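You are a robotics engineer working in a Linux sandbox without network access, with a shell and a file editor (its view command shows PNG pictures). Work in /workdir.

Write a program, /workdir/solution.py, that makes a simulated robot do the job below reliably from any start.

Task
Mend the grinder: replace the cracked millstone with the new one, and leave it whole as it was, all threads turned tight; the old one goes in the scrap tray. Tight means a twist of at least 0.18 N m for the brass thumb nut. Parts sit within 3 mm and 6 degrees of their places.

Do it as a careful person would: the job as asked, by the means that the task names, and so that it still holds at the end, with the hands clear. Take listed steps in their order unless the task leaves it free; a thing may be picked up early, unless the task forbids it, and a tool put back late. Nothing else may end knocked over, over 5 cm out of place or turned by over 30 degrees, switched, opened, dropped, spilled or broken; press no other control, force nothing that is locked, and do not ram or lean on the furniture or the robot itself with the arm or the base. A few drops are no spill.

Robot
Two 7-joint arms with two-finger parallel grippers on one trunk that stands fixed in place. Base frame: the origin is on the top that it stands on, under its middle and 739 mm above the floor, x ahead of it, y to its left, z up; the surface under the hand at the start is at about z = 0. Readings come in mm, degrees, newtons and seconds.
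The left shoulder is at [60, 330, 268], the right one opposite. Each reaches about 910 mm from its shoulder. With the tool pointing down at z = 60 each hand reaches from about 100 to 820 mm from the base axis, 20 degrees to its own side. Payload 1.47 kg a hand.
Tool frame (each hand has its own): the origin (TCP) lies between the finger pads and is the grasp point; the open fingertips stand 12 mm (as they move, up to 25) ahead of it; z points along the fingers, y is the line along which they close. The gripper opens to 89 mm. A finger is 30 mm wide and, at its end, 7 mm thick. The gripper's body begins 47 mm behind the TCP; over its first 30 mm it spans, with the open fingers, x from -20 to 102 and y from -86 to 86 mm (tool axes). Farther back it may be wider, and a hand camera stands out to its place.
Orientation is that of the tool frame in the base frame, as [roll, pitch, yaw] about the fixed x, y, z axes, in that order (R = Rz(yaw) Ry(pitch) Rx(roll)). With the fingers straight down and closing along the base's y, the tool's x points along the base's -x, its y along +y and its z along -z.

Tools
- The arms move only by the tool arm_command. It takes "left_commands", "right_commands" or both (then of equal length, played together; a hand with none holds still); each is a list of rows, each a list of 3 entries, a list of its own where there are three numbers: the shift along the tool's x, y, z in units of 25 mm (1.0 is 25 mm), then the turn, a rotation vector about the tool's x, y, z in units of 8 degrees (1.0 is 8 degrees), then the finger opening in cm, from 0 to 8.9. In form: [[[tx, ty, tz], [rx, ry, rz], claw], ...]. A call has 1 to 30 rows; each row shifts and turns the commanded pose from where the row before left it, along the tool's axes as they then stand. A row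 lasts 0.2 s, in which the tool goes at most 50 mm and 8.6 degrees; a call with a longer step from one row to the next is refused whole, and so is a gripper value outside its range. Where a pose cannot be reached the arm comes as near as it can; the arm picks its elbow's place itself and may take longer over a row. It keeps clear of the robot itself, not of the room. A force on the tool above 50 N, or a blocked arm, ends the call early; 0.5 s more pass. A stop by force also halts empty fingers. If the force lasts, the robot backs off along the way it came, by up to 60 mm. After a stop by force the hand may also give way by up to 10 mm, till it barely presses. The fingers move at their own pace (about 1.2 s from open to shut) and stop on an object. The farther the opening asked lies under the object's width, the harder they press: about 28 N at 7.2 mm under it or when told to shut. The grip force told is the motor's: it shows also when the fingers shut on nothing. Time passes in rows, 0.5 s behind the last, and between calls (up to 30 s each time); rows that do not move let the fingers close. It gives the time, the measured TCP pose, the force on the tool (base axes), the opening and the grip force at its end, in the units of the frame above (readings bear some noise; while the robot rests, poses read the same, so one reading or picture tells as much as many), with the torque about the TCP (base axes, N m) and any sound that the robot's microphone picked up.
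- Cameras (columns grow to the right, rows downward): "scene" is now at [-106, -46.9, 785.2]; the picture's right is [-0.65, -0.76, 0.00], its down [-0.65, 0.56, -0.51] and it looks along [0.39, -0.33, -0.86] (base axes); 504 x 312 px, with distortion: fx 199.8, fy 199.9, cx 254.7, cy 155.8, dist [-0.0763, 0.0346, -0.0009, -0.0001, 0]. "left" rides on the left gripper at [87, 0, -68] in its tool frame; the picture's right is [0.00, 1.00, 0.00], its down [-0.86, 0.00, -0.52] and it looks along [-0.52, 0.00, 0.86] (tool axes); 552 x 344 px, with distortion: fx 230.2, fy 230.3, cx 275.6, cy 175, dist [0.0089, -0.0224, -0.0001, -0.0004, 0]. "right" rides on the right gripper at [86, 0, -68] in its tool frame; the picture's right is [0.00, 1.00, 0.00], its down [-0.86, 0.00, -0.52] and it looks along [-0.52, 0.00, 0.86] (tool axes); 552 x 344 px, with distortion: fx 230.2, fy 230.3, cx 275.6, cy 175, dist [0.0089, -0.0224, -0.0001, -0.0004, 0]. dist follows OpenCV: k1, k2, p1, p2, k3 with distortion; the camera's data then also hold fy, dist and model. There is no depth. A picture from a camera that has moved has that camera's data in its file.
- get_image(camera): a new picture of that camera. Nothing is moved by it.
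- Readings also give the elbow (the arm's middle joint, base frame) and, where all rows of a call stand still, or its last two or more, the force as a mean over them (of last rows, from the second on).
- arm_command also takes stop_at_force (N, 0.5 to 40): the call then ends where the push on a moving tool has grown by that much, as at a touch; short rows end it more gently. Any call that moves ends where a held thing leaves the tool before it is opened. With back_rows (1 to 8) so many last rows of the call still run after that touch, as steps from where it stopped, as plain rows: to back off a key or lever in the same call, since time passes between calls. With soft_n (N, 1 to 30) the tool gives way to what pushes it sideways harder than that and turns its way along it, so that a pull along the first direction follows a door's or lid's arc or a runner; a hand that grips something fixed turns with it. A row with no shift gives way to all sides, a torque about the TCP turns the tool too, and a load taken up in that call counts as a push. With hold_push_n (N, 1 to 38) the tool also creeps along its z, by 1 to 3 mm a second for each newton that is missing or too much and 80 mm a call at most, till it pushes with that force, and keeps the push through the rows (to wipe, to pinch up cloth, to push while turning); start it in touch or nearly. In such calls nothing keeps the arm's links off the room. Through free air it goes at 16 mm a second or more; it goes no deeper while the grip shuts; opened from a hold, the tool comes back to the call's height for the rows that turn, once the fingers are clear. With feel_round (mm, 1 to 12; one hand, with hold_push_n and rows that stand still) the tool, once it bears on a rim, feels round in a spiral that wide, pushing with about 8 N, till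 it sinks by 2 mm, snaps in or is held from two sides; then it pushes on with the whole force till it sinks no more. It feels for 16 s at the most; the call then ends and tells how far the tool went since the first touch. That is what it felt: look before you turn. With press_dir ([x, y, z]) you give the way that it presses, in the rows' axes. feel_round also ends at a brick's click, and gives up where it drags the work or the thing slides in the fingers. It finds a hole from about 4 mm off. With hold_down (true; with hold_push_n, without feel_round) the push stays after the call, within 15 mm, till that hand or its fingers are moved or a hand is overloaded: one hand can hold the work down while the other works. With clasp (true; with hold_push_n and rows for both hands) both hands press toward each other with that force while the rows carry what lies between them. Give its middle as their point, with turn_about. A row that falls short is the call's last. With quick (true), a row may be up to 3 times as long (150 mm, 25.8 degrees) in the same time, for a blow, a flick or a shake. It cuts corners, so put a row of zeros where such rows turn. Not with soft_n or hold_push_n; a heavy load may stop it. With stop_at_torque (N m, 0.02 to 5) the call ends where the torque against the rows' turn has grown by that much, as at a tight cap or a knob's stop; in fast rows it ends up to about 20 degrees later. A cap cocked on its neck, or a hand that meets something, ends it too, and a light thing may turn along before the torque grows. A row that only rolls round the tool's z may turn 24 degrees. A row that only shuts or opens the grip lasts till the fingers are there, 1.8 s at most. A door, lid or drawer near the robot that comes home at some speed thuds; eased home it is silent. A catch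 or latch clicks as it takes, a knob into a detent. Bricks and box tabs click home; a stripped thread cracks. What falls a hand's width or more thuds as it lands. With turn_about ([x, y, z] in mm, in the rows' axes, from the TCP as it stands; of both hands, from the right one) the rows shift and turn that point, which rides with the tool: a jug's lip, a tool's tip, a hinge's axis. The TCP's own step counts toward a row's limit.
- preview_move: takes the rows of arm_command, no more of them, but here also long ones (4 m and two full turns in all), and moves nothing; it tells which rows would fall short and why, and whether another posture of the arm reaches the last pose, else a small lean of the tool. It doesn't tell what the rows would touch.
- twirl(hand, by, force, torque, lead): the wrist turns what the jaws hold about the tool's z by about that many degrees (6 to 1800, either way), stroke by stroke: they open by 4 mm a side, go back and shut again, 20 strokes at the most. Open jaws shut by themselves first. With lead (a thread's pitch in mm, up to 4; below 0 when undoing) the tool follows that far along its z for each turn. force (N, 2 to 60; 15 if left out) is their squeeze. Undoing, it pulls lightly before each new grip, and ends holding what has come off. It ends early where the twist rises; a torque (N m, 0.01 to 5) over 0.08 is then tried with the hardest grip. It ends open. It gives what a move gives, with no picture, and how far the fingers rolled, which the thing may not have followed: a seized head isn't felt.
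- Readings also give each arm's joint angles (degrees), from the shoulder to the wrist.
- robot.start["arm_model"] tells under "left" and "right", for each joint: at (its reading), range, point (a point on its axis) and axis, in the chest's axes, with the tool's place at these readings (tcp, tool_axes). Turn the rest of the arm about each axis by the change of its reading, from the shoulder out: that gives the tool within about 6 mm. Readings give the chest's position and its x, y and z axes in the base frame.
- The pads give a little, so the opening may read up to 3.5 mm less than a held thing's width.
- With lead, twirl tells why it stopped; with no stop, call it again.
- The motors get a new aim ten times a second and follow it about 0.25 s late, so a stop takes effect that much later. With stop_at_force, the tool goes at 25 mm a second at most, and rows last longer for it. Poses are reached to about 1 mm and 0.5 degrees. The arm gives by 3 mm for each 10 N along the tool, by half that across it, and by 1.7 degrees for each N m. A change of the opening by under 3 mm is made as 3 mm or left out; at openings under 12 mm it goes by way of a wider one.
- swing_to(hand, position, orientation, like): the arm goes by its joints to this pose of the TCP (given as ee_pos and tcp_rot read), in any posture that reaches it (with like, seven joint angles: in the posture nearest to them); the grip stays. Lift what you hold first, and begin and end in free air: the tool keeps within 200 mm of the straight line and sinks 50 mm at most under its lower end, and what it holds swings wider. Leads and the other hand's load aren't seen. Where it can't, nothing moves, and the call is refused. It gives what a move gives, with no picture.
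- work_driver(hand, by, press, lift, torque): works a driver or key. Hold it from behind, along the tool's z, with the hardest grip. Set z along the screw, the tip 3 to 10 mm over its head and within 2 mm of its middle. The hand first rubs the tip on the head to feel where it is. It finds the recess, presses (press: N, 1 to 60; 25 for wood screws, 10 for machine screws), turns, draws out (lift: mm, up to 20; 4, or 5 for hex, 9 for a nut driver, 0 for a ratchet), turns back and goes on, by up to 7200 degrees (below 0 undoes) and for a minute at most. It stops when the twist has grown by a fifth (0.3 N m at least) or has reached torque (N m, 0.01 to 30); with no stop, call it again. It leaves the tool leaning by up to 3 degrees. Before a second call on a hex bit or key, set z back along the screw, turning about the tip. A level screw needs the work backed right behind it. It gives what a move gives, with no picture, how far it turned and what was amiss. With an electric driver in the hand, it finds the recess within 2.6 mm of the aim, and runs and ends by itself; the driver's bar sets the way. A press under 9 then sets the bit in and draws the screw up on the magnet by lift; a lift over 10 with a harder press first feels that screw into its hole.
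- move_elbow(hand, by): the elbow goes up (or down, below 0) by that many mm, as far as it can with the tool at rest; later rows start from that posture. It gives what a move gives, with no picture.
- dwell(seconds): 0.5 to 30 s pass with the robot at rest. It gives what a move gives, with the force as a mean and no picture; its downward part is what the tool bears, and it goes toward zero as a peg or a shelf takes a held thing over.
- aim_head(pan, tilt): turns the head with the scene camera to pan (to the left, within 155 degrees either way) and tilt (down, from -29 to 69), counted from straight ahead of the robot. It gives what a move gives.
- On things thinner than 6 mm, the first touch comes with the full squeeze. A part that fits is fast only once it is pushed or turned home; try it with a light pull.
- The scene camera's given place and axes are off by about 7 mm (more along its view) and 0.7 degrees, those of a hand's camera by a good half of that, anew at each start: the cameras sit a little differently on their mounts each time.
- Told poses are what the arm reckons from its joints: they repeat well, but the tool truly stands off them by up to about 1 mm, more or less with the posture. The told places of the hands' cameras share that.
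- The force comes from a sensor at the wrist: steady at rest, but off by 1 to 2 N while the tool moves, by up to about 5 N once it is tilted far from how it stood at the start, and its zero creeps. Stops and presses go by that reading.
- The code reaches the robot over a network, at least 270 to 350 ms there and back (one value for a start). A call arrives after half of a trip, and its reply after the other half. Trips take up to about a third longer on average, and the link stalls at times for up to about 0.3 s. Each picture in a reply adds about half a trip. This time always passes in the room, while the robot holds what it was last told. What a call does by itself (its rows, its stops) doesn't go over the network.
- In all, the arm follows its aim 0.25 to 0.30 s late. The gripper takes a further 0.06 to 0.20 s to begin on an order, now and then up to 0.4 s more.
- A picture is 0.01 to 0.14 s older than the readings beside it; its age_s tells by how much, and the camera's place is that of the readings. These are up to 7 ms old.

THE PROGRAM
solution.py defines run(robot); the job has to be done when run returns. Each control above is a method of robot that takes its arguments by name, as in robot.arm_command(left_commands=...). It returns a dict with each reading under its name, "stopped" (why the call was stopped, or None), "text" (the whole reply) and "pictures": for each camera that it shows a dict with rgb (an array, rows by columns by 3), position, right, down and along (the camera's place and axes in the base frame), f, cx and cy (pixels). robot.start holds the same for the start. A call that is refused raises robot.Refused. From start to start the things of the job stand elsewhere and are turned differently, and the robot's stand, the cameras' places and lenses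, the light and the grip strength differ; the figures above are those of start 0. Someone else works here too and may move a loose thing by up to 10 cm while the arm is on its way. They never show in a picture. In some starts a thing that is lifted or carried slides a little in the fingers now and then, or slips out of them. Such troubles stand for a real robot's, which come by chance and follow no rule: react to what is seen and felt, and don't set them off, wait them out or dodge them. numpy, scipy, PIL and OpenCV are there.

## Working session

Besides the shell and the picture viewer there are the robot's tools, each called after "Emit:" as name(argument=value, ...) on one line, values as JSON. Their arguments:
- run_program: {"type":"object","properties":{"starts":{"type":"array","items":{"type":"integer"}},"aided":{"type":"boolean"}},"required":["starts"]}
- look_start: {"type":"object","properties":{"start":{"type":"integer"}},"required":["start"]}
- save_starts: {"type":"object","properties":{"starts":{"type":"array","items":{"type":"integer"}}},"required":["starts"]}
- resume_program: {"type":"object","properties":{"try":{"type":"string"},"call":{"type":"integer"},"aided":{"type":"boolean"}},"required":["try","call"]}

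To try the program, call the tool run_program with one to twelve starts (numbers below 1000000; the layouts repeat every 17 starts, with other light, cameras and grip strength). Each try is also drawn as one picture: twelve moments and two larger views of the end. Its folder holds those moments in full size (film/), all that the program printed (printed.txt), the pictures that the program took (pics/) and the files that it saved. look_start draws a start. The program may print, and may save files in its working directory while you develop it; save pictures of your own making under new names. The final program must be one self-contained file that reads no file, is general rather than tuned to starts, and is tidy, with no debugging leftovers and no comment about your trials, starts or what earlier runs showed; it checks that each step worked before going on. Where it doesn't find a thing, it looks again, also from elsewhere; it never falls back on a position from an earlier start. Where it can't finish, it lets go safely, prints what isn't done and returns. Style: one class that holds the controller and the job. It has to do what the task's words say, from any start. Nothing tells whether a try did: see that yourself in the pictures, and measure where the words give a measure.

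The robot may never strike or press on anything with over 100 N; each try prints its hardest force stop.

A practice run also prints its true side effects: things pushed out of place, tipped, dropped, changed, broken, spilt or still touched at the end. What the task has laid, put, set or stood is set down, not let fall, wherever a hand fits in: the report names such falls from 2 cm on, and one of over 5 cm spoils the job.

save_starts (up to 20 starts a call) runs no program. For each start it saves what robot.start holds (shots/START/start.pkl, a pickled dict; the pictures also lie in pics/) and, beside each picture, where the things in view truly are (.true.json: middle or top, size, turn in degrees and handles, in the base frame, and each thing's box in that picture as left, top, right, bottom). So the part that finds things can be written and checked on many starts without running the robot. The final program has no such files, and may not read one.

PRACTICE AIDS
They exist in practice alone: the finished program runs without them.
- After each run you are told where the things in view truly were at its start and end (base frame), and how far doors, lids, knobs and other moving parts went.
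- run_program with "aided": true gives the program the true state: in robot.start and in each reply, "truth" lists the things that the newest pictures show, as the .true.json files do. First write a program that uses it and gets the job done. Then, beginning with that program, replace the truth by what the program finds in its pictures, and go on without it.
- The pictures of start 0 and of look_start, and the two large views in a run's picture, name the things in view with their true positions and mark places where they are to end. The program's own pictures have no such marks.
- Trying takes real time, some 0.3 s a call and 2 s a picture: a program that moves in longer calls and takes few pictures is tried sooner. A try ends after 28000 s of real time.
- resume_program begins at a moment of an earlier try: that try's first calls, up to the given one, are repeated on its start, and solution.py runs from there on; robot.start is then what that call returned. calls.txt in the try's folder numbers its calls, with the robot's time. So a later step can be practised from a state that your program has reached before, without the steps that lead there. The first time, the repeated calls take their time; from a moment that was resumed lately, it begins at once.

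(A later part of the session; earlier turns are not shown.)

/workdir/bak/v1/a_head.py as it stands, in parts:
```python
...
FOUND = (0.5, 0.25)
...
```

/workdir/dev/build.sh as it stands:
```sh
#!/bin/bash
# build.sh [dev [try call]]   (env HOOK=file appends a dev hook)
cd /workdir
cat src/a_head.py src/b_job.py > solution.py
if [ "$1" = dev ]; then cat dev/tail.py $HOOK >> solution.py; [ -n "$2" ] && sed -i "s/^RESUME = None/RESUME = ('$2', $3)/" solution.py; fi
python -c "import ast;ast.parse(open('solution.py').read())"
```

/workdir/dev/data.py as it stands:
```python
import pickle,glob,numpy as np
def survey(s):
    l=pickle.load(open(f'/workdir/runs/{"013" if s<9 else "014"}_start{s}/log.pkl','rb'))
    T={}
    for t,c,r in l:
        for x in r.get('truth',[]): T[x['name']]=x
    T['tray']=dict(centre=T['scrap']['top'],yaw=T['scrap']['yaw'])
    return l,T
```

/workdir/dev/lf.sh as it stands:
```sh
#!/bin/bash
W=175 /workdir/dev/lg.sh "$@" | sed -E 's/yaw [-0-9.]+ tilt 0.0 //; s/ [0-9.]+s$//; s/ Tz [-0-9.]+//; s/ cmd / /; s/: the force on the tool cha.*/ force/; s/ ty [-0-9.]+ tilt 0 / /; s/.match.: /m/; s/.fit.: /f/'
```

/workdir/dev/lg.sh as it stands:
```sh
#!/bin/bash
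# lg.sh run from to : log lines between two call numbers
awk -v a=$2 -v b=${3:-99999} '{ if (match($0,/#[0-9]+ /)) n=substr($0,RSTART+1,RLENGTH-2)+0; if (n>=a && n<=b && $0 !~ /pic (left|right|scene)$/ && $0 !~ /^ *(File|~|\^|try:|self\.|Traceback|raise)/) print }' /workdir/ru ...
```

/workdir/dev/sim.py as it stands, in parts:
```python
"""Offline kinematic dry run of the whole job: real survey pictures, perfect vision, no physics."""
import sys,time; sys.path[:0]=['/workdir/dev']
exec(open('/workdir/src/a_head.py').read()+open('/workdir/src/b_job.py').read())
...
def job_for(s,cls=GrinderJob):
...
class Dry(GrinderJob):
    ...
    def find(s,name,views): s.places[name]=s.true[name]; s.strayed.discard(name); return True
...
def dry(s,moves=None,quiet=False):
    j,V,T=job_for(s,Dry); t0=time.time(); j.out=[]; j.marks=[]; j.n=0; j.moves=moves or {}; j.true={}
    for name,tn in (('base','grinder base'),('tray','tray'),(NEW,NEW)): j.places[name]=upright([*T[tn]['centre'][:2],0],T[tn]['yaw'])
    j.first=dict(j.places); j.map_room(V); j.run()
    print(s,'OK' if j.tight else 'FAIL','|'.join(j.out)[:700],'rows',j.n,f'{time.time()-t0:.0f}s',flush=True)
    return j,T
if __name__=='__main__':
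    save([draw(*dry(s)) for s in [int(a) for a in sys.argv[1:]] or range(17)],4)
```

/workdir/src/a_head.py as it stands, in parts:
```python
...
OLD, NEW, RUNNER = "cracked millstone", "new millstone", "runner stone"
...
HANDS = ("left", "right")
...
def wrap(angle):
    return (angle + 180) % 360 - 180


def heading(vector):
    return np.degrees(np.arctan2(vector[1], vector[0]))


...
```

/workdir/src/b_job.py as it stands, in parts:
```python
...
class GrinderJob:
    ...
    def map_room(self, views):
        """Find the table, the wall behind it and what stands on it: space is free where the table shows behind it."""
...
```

```bash
cd /workdir && export OMP_NUM_THREADS=1 OPENBLAS_NUM_THREADS=1 && cat > dev/v1.py <<'EOF'
"""Offline check of calibrate/find on the survey pictures."""
import sys; sys.path[:0]=['/workdir/dev']
src=open('/workdir/dev/sim.py').read(); exec(src[:src.index("if __name__")])
for s in [int(a) for a in sys.argv[1:]] or range(17):
    j,V,T=job_for(s); t0=time.time(); j.map_room(V); out=[]
    for name,tn in (('base','grinder base'),('tray','tray'),(NEW,NEW)):
        ok=j.find(name,V)
        if ok:
            p=j.places[name]; e=p[0][:2]-T[tn]['centre'][:2]
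            y=wrap(heading(p[1][:,0])-T['crank' if name=='base' and 'crank' in T else tn]['yaw'])
            out.append(f"{name[:4]} {e}"+(f" y{y:.0f}" if name!=NEW else ''))
        else: out.append(f'{name} NOT FOUND')
    print(s,*out,[ (j.mounts[h][0][0],round(j.mounts[h][1],2)) for h in HANDS],f'{time.time()-t0:.0f}s',flush=True)
EOF
python dev/v1.py
```

```text
0 base [7. 4.] y-0 tray [-5. 15.] y-6 new  [ 2. -1.] [(array([ 88. ,  -1.4, -70. ]), np.float64(0.94)), (array([ 83. ,   2.5, -64.9]), np.float64(0.97))] 7s
1 base [-16.   0.] y0 tray [ 6. -1.] y-176 new  [-6.  4.] [(array([ 88.7,  -0.4, -71.4]), np.float64(0.99)), (array([ 87.4,   0.6, -70.7]), np.float64(0.96))] 7s
2 base [2. 2.] y-0 tray [ 4. -3.] y-179 new  [-1.  1.] [(array([ 92.9,  -1. , -67.8]), np.float64(0.81)), (array([ 86.3,   2.8, -67.6]), np.float64(0.79))] 7s
3 base [ 16. -21.] y-0 tray [ 4. -2.] y0 new  [ 5. -3.] [(array([ 84.1,   2.2, -70.5]), np.float64(0.9)), (array([ 89.9,  -1. , -69.3]), np.float64(0.91))] 8s
4 base [-3. -4.] y-180 tray [ 5. -2.] y179 new  [3. 0.] [(array([ 89.8,   3.9, -73.1]), np.float64(0.93)), (array([ 83.7,  -1. , -66.7]), np.float64(0.87))] 7s
5 base [-8. -1.] y-0 tray [-21.   6.] y-178 new  [-1. -1.] [(array([ 86.4,  -1.2, -69.6]), np.float64(0.84)), (array([ 84.2,   1.9, -66.7]), np.float64(0.72))] 7s
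6 base [1. 5.] y0 tray [1. 3.] y-178 new  [ 1. -3.] [(array([ 86.3,   0.7, -68. ]), np.float64(0.94)), (array([ 82.6,  -3.7, -65.9]), np.float64(0.97))] 8s
7 base [-1.  6.] y-0 tray [-3.  5.] y-178 new  [3. 4.] [(array([ 90.1,  -1.5, -71.6]), np.float64(0.97)), (array([ 85.8,   0.9, -65.4]), np.float64(0.91))] 8s
8 base [ 4. -7.] y0 tray [-4. -6.] y0 new  [  6. -11.] [(array([ 79.6,   5.6, -66.3]), np.float64(0.97)), (array([ 87.3,  -6.3, -70. ]), np.float64(0.94))] 8s
9 base [ -2. -11.] y-0 tray [ 8. -5.] y177 new  [ 2. -6.] [(array([ 86.6,  -0.4, -69.6]), np.float64(0.91)), (array([ 81.2,   1.4, -57.9]), np.float64(0.85))] 7s
10 base [ 1. -6.] y-0 tray [-1. -4.] y-179 new  [ 5. -7.] [(array([ 81.4,   0.9, -60.9]), np.float64(0.97)), (array([ 87.5,  -3.6, -63.3]), np.float64(0.94))] 7s
11 base [4. 2.] y0 tray [ 0. -8.] y-179 new  [-2. -3.] [(array([ 82.8,   1. , -63.8]), np.float64(0.99)), (array([ 87.1,   2.6, -67.9]), np.float64(0.96))] 7s
12 base [-3.  0.] y-3 tray [-7.  6.] y-180 new  [-2.  5.] [(array([ 89.5,   0.7, -71.2]), np.float64(0.9)), (array([ 82.5,   1. , -59.8]), np.float64(0.8))] 7s
13 base [-6.  4.] y0 tray [-5. -1.] y-179 new  [4. 2.] [(array([ 85.2,  -0.5, -68.8]), np.float64(0.99)), (array([ 84.9,   0.4, -64. ]), np.float64(0.92))] 8s
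14 base [ 3. -2.] y90 tray [ 5. -3.] y-180 new  [ 5. -5.] [(array([ 89.3,   0.5, -66.7]), np.float64(0.9)), (array([ 88.5,   2.4, -78.4]), np.float64(0.88))] 8s
15 base [ 4. -1.] y-0 tray [-5.  3.] y-180 new  [-3. -1.] [(array([ 85.3,   2.5, -72.1]), np.float64(0.93)), (array([ 89.9,   2.4, -65.5]), np.float64(0.89))] 7s
16 base [ 9. -8.] y0 tray [1. 1.] y-179 new  [ 2. -1.] [(array([ 83.1,  -0.2, -68.5]), np.float64(0.96)), (array([ 88.7,   1.1, -64.4]), np.float64(0.98))] 8s
```

```bash
cd /workdir && dev/build.sh dev
```

```text
(no output)
```

Emit:
run_program(starts=[1,5], aided=true)

```text
start 1: the program ran to its end; ended at 932 s after 370 calls; force stops 0; side effects: none; picture: runs/019_start1/film.png
truly, at the start (base frame, mm): new millstone middle [279.0, -9.0, 9.0], turned -13.0 degrees; grey runner stone middle [205.0, 120.0, 112.0], turned -90.0 degrees; stone cover middle [205.0, 120.0, 116.0], turned -90.0 degrees; grinder hopper middle [205.0, 120.0, 163.0], turned -90.0 degrees; grinder crank middle [205.0, 82.0, 219.0], turned -90.0 degrees; brass thumb nut middle [205.0, 120.0, 219.0], turned -90.0 degrees; scrap top [186.0, -175.0, 4.0], turned -106.0 degrees; grinder leaflet middle [545.0, -140.0, 133.0], turned -102.0 degrees; grinder base middle [205.0, 120.0, 109.0], turned -90.0 degrees; scrap tray middle [186.0, -175.0, 11.0], turned -106.0 degrees
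truly, at the end (base frame, mm): new millstone middle [204.0, 119.0, 94.0], turned 119.0 degrees; stone cover middle [205.0, 119.0, 116.0], turned -79.0 degrees; grinder hopper middle [205.0, 118.0, 163.0], turned -88.0 degrees; grinder crank middle [204.0, 82.0, 219.0], turned -91.0 degrees; brass thumb nut middle [205.0, 120.0, 219.0], turned 23.0 degrees; cracked millstone middle [184.0, -176.0, 13.0], turned -133.0 degrees; scrap top [186.0, -175.0, 4.0], turned -106.0 degrees
calls 371 time 931.5 cpu 35 tight True #131 the right hand didn't get where it should: the arm fell short|#207 the right hand touched something on its way down|#212 the cover isn't where it was|#273 the crank doesn't go into its seat

start 5: the program ran to its end; ended at 407 s after 170 calls; force stops 0; side effects: none; picture: runs/019_start5/film.png
truly, at the start (base frame, mm): new millstone middle [128.0, -238.0, 9.0], turned -30.0 degrees; grey runner stone middle [201.0, -124.0, 112.0], turned -45.0 degrees; stone cover middle [201.0, -124.0, 116.0], turned -45.0 degrees; grinder hopper middle [201.0, -124.0, 163.0], turned -45.0 degrees; grinder crank middle [228.0, -150.0, 219.0], turned -45.0 degrees; brass thumb nut middle [201.0, -124.0, 219.0], turned -45.0 degrees; scrap top [407.0, -432.0, 4.0], turned -53.0 degrees; scrap tray middle [407.0, -432.0, 11.0], turned -53.0 degrees; grinder base middle [201.0, -124.0, 109.0], turned -45.0 degrees
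truly, at the end (base frame, mm): new millstone middle [128.0, -238.0, 9.0], turned -30.0 degrees; grey runner stone middle [519.0, -290.0, 9.0], turned -97.0 degrees; stone cover middle [311.0, 160.0, 31.0], turned 7.0 degrees; grinder hopper middle [160.0, 72.0, 28.0], turned -26.0 degrees; grinder crank middle [410.0, -178.0, 20.0], turned -76.0 degrees; brass thumb nut middle [282.0, 40.0, 8.0], turned -7.0 degrees; cracked millstone middle [406.0, -430.0, 13.0], turned -122.0 degrees; scrap top [407.0, -432.0, 4.0], turned -53.0 degrees
Stopped, as no hand has room to take the new millstone. Not done: the new millstone isn't on the grinder; the runner stone isn't on the grinder; the cover isn't on the grinder; the hopper isn't on the grinder; the crank isn't on the grinder; the nut isn't on the grinder.
calls 171 time 407.1 cpu 20 tight False #165 the left hand didn't get where it should: the arm fell short|#167 the left hand didn't get where it should: the arm fell short|#168 no hand has room to take the new millstone
```

```bash
cd /workdir && dev/lf.sh 019_start1 0 135
```

```text
#1 6s l n=27 [330.5 201.4 600.2] [-25.7 -31. 0.1] F [-0.3 -0.2 -0.4] op 88.9 
#2 12s r n=25 [301.3 -151.2 599.8] [36.5 -30.9 0.3] F [-0.2 0.3 -1.2] op 88.9 
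= mount left [88.7 -0.3 -71.5] 1.0 {'s': 0.99, 'f': 1.0}
= mount right [87.4 0.6 -70.8] 1.0 {'s': 0.98, 'f': 1.0}
= find base at [189. 120. 0.] ERR [-12.9 9.5 0. ] {'s': 0.78}
= find tray at [178. -168. 0.] ERR [-2.3 10.4 0. ] {'s': 0.88}
= find new millstone at [273. -3. 0.] ERR [-1.2 8.4 0. ] {'s': 1.0}
> inspect 
 > choose_station 
 = station right 74
 #6 27s r n=14 [190. 120.6 289.8] [74. -0.3 -0. ] F [-0.3 0.1 0.2] op 88.9 
 #7 29s move_elbow r by=200 [189.8 120.7 289.6] [74.1 -0.3 -0. ] F [-0.3 0.1 0.2] op 88.9 
 right hand out of reach, approached as far as the arm can: row 1
 = locate_base base at [203.1 119.3 0.1] ERR [-1.2 1.6 0.1] {'s': 0.77, 'f': 0.75}
 > choose_station 
 = station right 72
> take_off nut
 > approach 
 #9 34s r n=3 [202.3 119.9 287.4] [72.4 0.2 0.1] F [0.2 -0.2 -0.2] op 46.9 
 #10 35s move_elbow r by=200 [202.4 119.9 287.4] [72.3 0.1 0.1] F [0.1 -0.3 -0.2] op 46.9 
 right hand out of reach, approached as far as the arm can: row 1
 = locate_base base at [203.3 119.5 0.1] ERR [-1. 1.5 0.1] {'s': 0.78, 'f': 0.78}
 = locate_top nut at [204.4 120. 211.1] ERR [-0.2 0.6 0.1] {'s': 0.95, 'f': 0.91}
 #12 39s r n=11 saf=4.0 [204.4 119.2 237.6] [72.4 0.2 0.1] F [0.1 0.1 0. ] op 46.9 
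 > unscrew 
 #13 45s twirl r by=-40 force=40 lead=-1.0 [204.3 119.9 238.2] [112.3 0.2 0. ] F [0.1 0.2 -0.2] op 40.2 
 fingers rolled: -40.0 | strokes: 1
 #14 48s r n=7 [204.4 119.7 238.5] [-12.9 0.2 0.1] F [0.1 0.4 0.4] op 40.2 
 #15 49s r n=1 [204.5 120.2 238. ] [-17.4 -0. 0.1] F [-0.2 0. 0.2] op 40.2 
 #16 51s r n=1 [204.6 120. 238.1] [-17.4 -0. 0.1] F [-0.4 -0.6 0.5] op 26.9 
 #17 54s r n=10 [205. 119.7 238.6] [162.5 0.2 0.1] F [2. -1.2 2.4] op 26.9 
 #18 56s r n=10 saf=4 [205. 119.7 238.6] [162.5 0.2 0.2] F [0.6 -0.2 0.3] op 26.9 STOP row 6 : force
 #19 57s r n=1 [204. 119.8 238.5] [162.5 0.2 0.2] F [0. 0.1 -0.2] op 40.9 
 #20 60s r n=9 [204.5 119.9 238.4] [-12.8 -0. 0. ] F [0. 0.2 -0.2] op 38.1 
 #21 61s r n=1 [204.5 120. 239.3] [-17.3 -0.1 -0. ] F [0.1 0.2 -0.4] op 38.1 
 #22 62s r n=1 [203.5 120.1 239.3] [-17.3 -0. -0. ] F [-1.4 -0.4 -0.1] op 26.9 
 #23 65s r n=10 [204.8 119.9 239.7] [162.6 0.1 0.1] F [0.8 -2.1 2.6] op 25.9 
 #24 68s r n=10 saf=4 [204.8 119.9 239.7] [162.5 0.1 0.1] F [0.8 -0.5 0.4] op 25.9 STOP row 6 : force
 #25 69s r n=1 [203.8 119.9 239.7] [162.5 0.1 0.1] F [0. 0.2 -0.1] op 41.3 
 #26 72s r n=9 [203.7 120.4 239.7] [-12.9 0. 0. ] F [0.2 0.2 -0.4] op 38.5 
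 #27 73s r n=1 [205.1 120.1 239.7] [-17.4 -0.1 -0.1] F [-0.1 0.3 -0.1] op 38.5 
 #28 74s r n=1 [204.9 119.7 239.6] [-17.3 -0.1 0. ] F [-0.8 -1.6 0.2] op 25.9 
 #29 77s r n=10 [204.9 119.8 240.1] [162.8 -0.1 0. ] F [-0.6 -0.9 2.6] op 25.9 
 #30 80s r n=10 saf=4 [204.9 119.8 240.1] [162.6 -0.1 0. ] F [-0.2 -0.2 0. ] op 25.9 STOP row 6 : force
 #31 81s r n=1 [204.9 119.7 240. ] [162.6 -0.1 0. ] F [-0.2 0. 0. ] op 41.3 
 #32 84s r n=9 [205.4 119.4 239.6] [-13.1 -0. -0. ] F [0.1 0.1 -0.3] op 38.5 
 #33 85s r n=1 [204.2 121.1 239.7] [-17.3 -0. 0. ] F [0.3 0.4 -0.2] op 38.5 
 #34 86s r n=1 [204.2 120.1 239.4] [-17.4 -0. 0.2] F [-0.6 -2.7 0.9] op 25.9 
 #35 89s r n=10 [205.4 119.5 240.1] [162.6 -0. 0.2] F [0.4 -3.5 0.8] op 25.9 
 #36 92s r n=10 saf=4 [205.3 119.5 240.1] [162.5 -0. 0.2] F [2. -1. 0.1] op 25.9 STOP row 6 : force
 #37 93s r n=1 [204.4 120.8 240. ] [162.5 -0. 0.2] F [-0.2 0.3 -0.2] op 41.3 
 #38 96s r n=9 [204. 120.7 239.8] [-12.7 -0.1 -0. ] F [0.2 -0.1 -0.3] op 38.5 
 #39 97s r n=1 [204. 120.8 239.9] [-17.2 -0.1 0. ] F [0.2 0. -0.1] op 38.5 
 #40 99s r n=1 [203.9 120.3 239.8] [-17.1 -0.1 0.2] F [-0.4 -2.3 0.3] op 25.9 
 #41 102s r n=10 [205.6 119.6 240.5] [162.5 -0. 0.1] F [-0.4 -4. 0.7] op 25.9 
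 #42 103s r n=10 saf=4 [205.5 119.5 240.5] [162.4 0.1 0.2] F [2.2 -1. -0.1] op 25.9 STOP row 5 : force
 #43 105s r n=1 [204.1 120.3 240.7] [162.5 0.1 0.2] F [0.1 0.4 0.1] op 41.3 
 #44 108s r n=9 [204.3 120. 240.2] [-12.7 -0. -0.1] F [0.1 0.2 -0.3] op 38.5 
 #45 109s r n=1 [204.3 120. 241.1] [-17.7 -0. 0. ] F [0.6 0.5 -0.3] op 38.5 
 #46 110s r n=1 [204.3 120.1 241.1] [-17.6 -0. 0. ] F [0.5 0.5 -0.2] op 25.9 
 #47 113s r n=10 [205.1 119.8 241.6] [162.5 0.1 0. ] F [2. -1. 2.2] op 25.9 
 #48 115s r n=10 saf=4 [205.1 119.8 241.6] [162.5 -0. 0. ] F [1.1 -0.1 0. ] op 25.9 STOP row 6 : force
 #49 117s r n=1 [204. 120. 241.5] [162.5 -0. 0. ] F [0. 0. -0.2] op 41.3 
 #50 120s r n=9 [204.7 120.5 241.5] [-12.8 0.1 0.1] F [0.3 0.2 -0.3] op 38.5 
 #51 121s r n=1 [204.4 119.5 241.1] [-17.5 0.1 0.1] F [0. 0.2 -0.3] op 38.5 
 #52 122s r n=1 [204.4 120. 241.2] [-17.5 0.1 0. ] F [0.5 1.8 -0.4] op 25.9 
 #53 125s r n=10 [205. 119.7 241.7] [162.4 -0. 0. ] F [2.6 -0.5 1.7] op 25.9 
 #54 127s r n=10 saf=4 [205. 119.7 241.7] [162.4 0.1 0. ] F [1.2 0.5 -0.4] op 25.9 STOP row 5 : force
 #55 129s r n=1 [204. 119.9 241.7] [162.3 0.1 0. ] F [0.3 0.4 -0.2] op 41.3 
 #56 132s r n=9 [204.4 119.8 242. ] [-12.6 -0.2 0.1] F [0.4 0.1 -0.4] op 38.5 
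 #57 133s r n=1 [203.8 120.2 241.4] [-17.6 0.1 -0.2] F [-0.1 1. 0.2] op 38.5 
 #58 135s r n=1 [204.2 120. 241.2] [-17.5 0.2 -0.3] F [0.5 1.2 0.1] op 25.9 
 #59 137s r n=10 [205.2 119.7 241.7] [162.7 -0.1 -0.2] F [2.9 0.7 0.2] op 25.9 
 #60 139s r n=10 saf=4 [205.2 119.7 241.7] [162.9 -0. -0.2] F [1. 0. 0.1] op 25.9 STOP row 5 : force
 #61 141s r n=1 [204.3 119.7 241.6] [162.3 -0.1 0.3] F [0.2 0.5 0.1] op 41.3 
 #62 144s r n=9 [204.6 120. 241.3] [-12.6 -0. -0.3] F [0.3 0.3 -0.2] op 38.1 
 #63 145s r n=1 [203.8 119.9 242.2] [-17.5 -0. -0.1] F [0.1 0.1 -0.6] op 38.1 
 #64 146s r n=1 [204.1 120. 242.2] [-17.5 -0. -0.1] F [0.5 1.5 -0.4] op 25.9 
 #65 149s r n=10 [205.1 119.9 242.6] [162.7 -0. -0.2] F [2.7 -0.5 -0.2] op 25.9 
 #66 151s r n=10 saf=4 [205.1 119.9 242.6] [162.7 -0. -0.2] F [1.9 -0.6 -0.2] op 25.9 STOP row 5 : force
 #67 153s r n=1 [204.1 120. 242.6] [162.6 0.1 -0.2] F [0.3 0.1 -0.2] op 41.3 
 #68 156s r n=9 [204. 120.6 242.9] [-12.9 0.3 -0.1] F [0.1 0.3 -0.1] op 38.5 
 #69 157s r n=1 [204.3 119.5 242.9] [-17.6 -0.2 0.1] F [0.1 0. -0.3] op 38.5 
 #70 158s r n=1 [204.5 120.2 242.9] [-17.6 -0.2 0.1] F [0.3 0.8 -0.2] op 25.9 
 #71 161s r n=10 [204.5 120.1 243.4] [162.8 0.2 0. ] F [-0.2 -1.8 2.7] op 25.9 
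 #72 163s r n=10 saf=4 [204.5 120.1 243.4] [162.5 0.2 -0. ] F [0.1 -0.1 -0.5] op 25.9 STOP row 6 : force
 #73 165s r n=1 [204.5 120.1 243.4] [162.5 0.2 -0. ] F [0.1 0.2 -0.2] op 41.3 
 #74 168s r n=9 [204.7 120.3 243.3] [-12.9 -0. 0.3] F [0.2 0.2 -0.3] op 38.5 
 #75 169s r n=1 [204.7 119.8 243. ] [-17.4 0.1 -0.1] F [0.3 0.4 0.2] op 38.5 
 #76 170s r n=1 [204.6 120. 243.2] [-17.3 0.1 -0.1] F [0.3 0.4 0.2] op 25.9 
 #77 173s r n=10 [204.7 120. 243.9] [162.7 -0. -0.1] F [0.5 -0.5 0.1] op 25.9 
 #78 175s r n=10 saf=4 [204.8 120. 243.9] [162.5 -0. -0.1] F [-0.1 -0.1 -0.2] op 25.9 STOP row 5 : force
 #79 177s r n=1 [204.8 120. 243.8] [162.5 -0. -0.1] F [0. 0. -0.2] op 41.3 
 #80 179s r n=9 [204.3 119.5 243. ] [-12.7 -0.3 -0. ] F [0.3 0.6 -0.3] op 38.5 
 #81 180s r n=1 [204.4 120.8 244.3] [-17.6 0.2 -0. ] F [0.3 0.3 -0.3] op 38.5 
 #82 182s r n=1 [204.1 120.4 244.4] [-17.6 0.2 0.1] F [-0.5 -2. 0.2] op 25.9 
 #83 185s r n=10 [204.7 119.7 244.8] [162.5 0.2 0. ] F [2.8 0. -0.5] op 25.9 
 #84 188s r n=10 saf=4 [204.3 120.3 250.1] [162.2 0.1 0. ] F [0. 0. -0.7] op 25.9 
 #85 190s r n=8 saf=12 [204.4 120.1 288. ] [162.2 0.1 0. ] F [0.2 0.1 -0.8] op 25.9 
> park nut
 > set_down 132.68873492570057 nut
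 #86 195s r n=14 [369.4 161.2 97.6] [132.8 -0.1 -0.2] F [-0.2 0.3 -0.9] op 25.9 
 #87 196s move_elbow r by=200 [369.8 160.8 97.8] [132.8 0.2 -0.1] F [0.3 0.2 -0.8] op 25.9 
 right hand out of reach, approached as far as the arm can: row 1
 = locate_load nut at [368.6 162. 69.6] ERR [0.3 0.3 -0.4] {'s': 0.81, 'f': 0.84} off [1.5 0. 27.9] lean 0.1
 #89 199s r n=2 saf=8 [370.5 158.3 57.9] [132.9 -0.1 0.2] F [0.6 0.7 -0.9] op 25.9 
 #90 203s r n=29 saf=2 [371.4 159.6 28. ] [132.3 0.2 -0.2] F [0.1 0. 0.2] op 25.9 STOP row 16  force
 #91 205s r n=1 [371.4 159.6 28. ] [132.3 0.2 -0.2] F [0.1 0.3 -0.2] op 41.3 
 #92 209s r n=15 saf=12 [370.9 159.7 98.8] [132.3 0.1 -0.2] F [0.1 0.3 -0.4] op 41.3 
 = locate nut at [370. 160.2 0. ] ERR [0.8 0.6 0. ] {'s': 0.99, 'f': 0.93}
> take_off crank
 > approach 
 #94 213s r n=11 [203.2 117.9 275.2] [89.7 -0.2 0.3] F [-0.1 -0.1 -0.4] op 41.3 
 #95 214s move_elbow r by=200 [203.4 118.1 275.3] [89.8 -0.2 0.3] F [-0.1 -0.1 -0.4] op 41.3 
 right hand out of reach, approached as far as the arm can: row 1
 = locate_base base at [203.8 119.7 -0.1] ERR [-0.3 1.2 -0.1] {'s': 0.78, 'f': 0.76}
 = locate_top crank at [204. 121.3 198.9] yaw -90.7 tilt 5.9 ERR [0.9 0.5 -1. ] ty -90.0 tilt 6 {'s': 0.7, 'f': 0.83}
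 #97 218s r n=11 saf=4.0 [203.6 118.5 225.7] [89.1 -5.9 0.1] F [0. 0.4 -0.1] op 41.3 
 #98 220s r n=1 [204.2 118.6 225.7] [89.2 -6. -0. ] F [1.8 0.9 -0.2] op 19.2 
 #99 221s r n=3 [204.1 120.7 227. ] [89.2 0.2 0.2] F [2.7 1.4 -1.6] op 19.2 
 #100 224s r n=10 saf=12 [203.4 120.3 277.6] [89.2 -0.1 -0.3] F [-0.3 0.3 -0.7] op 19.2 
> park crank
 > set_down 42.70803529019963 crank
 #101 229s r n=16 [250.9 279.4 96.3] [42.7 0.2 0.2] F [0. 1. -0.4] op 19.2 
 = locate_load crank at [249.7 277.6 69.1] yaw -137.9 tilt 0.8 ERR [-1. 0.4 -0.4] ty -137.0 tilt 1 {'s': 0.75, 'f': 0.74} off [-1.6 0.1 26.4] lean -0.2
 #103 232s r n=2 saf=8 [250.9 281.8 56.5] [42.7 -0.1 0.1] F [-0.2 0.1 -0.8] op 19.2 
 #104 237s r n=29 saf=2 [251. 280.7 26.2] [42.7 -0.5 -0.2] F [0.2 0.1 0.2] op 19.2 STOP row 17  force
 #105 238s r n=1 [251. 280.7 26.1] [42.7 -0.5 -0.2] F [0.2 0.3 -0.2] op 34.3 
 #106 242s r n=15 saf=12 [250.7 280.5 96.9] [42.7 -0.2 0.1] F [-0.2 0.2 0. ] op 34.3 
 = locate crank at [249.7 280.3 0. ] ERR [-0.7 0.5 0. ] {'s': 0.77, 'f': 0.82}
> take_off hopper
 > approach 
 #108 246s r n=10 [203.2 119.5 291.9] [72.4 37.7 -0.2] F [1. -0.8 0.9] op 77.7 
 = locate_base base at [205.1 120.3 -0.2] ERR [0.3 0. -0.2] {'s': 0.78, 'f': 0.65}
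 #110 250s r n=12 saf=4.0 [205.4 120.6 238.6] [72.4 38.3 0.5] F [1. -0.8 0.5] op 77.7 
 = locate_base base at [205.2 119. -0.9] ERR [-0.9 -0.5 -0.9] {'s': 0.75, 'f': 0.57}
 = locate_top hopper at [205. 119.6 134.1] ERR [-0.4 -0.1 -0.9] {'s': 0.89, 'f': 0.83}
 #112 254s r n=11 saf=4.0 [204.9 120. 193.6] [72.3 37.9 -0.1] F [1.5 -0.8 0.5] op 77.7 
 #113 256s r n=1 [204.9 120.1 193.8] [72.3 37.9 -0.2] F [1.6 -0.9 0.6] op 56.3 
 #114 261s r n=20 saf=12 [205.1 119.5 290.5] [72.3 37.9 -0.1] F [1.5 -0.7 -0.4] op 56.3 
> park hopper
 > set_down -17.751326670197308 hopper
 #115 267s r n=16 [258.6 -182.1 321.8] [36.8 38.1 0.2] F [1.1 -0.4 0. ] op 56.3 
 #116 271s r n=16 [312.1 -409.8 129.6] [-17.6 37.7 -0.2] F [-0.2 0.6 0.5] op 56.3 
 #117 272s move_elbow r by=200 [310.9 -409.7 129. ] [-17.4 37.7 -0.2] F [-0.2 0.8 0.3] op 56.3 
 right hand out of reach, approached as far as the arm can: row 1
 = locate_load hopper at [310.2 -409.4 70.1] yaw -17.4 tilt 0.6 ERR [-1. 0.4 0.1] {'s': 0.83, 'f': 0.79} off [35.7 0.3 46.7] lean 38.0
 #119 275s r n=2 saf=8 [310.4 -409.6 89.6] [-18. 38. -0.2] F [-0.4 0.5 0.3] op 56.3 
 #120 279s r n=29 saf=2 [311.3 -409.9 59. ] [-18. 37.9 -0.2] F [-0.7 0.4 1.5] op 56.3 STOP row 16  force
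 #121 281s r n=1 [311.3 -409.9 59. ] [-18. 37.9 -0.2] F [-0.6 0.3 1.2] op 71.8 
 #122 285s r n=15 saf=12 [311.7 -410.3 129.6] [-17.9 37.8 0.4] F [-0.2 0.3 1.2] op 71.8 
 = locate hopper at [310.9 -410. 0. ] ERR [-0.1 0. 0. ] {'s': 0.93, 'f': 0.93}
> take_off cover
 > approach 
 #124 291s r n=21 [205.2 118.4 284.2] [72.4 37.9 -0.3] F [1.6 -0.6 1.2] op 88.9 
 = locate_base base at [205.6 119.7 -0.1] ERR [-0.1 -0.7 -0.1] {'s': 0.74, 'f': 0.55}
 #126 297s r n=22 saf=4.0 [205.4 120.5 179.9] [72.3 38. 0.1] F [1.6 -0.8 0.7] op 88.9 
 = locate_base base at [205.2 120.1 -0.1] ERR [0.2 -0.2 -0.1] {'s': 0.76, 'f': 0.65}
 = locate_top cover at [205.4 120.6 84.9] ERR [0.7 -0.2 -0.1] {'s': 0.77, 'f': 0.77}
 #128 300s r n=11 saf=4.0 [205.9 120.9 134.7] [72.3 38. 0.1] F [1.6 -0.7 0.8] op 88.9 
 #129 303s r n=1 [205.9 121. 134.9] [72.6 37.9 0.1] F [1.5 -0.9 0.9] op 70.7 
 #130 310s r n=30 saf=12 [206.3 121.9 282.7] [72.6 37.9 0.1] F [1.4 -0.7 -2.2] op 70.7 
> park cover
 > set_down -5.71600916784341 cover
 #131 315s r n=21 [39.3 116.6 244.9] [13.4 38.3 -0.2] F [0.3 -0.4 -1.5] op 70.7 
 !! set_down LookupError("the right hand didn't get where it should: the arm fell short") 
> back_off cover
> park cover
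 > set_down -99.68273919965789 cover
 #132 322s r n=22 [265.2 -191.7 421.7] [-45.1 38.2 -0.2] F [-0.5 0.9 -2.1] op 70.7 
 #133 328s r n=22 [429.3 -501.3 120.7] [-99.5 37.7 0.2] F [-0.2 0.7 -3.2] op 70.7 
 #134 329s move_elbow r by=200 [429.3 -500.9 121. ] [-99.4 37.7 0.1] F [-0.3 0.8 -3. ] op 70.7 
 right hand out of reach, approached as far as the arm can: row 1
 = locate_load cover at [428.7 -499.8 70.7] ERR [-0. -1.3 -0.3] {'s': 0.8, 'f': 0.77} off [29.9 0.5 40.2] lean 37.8
```

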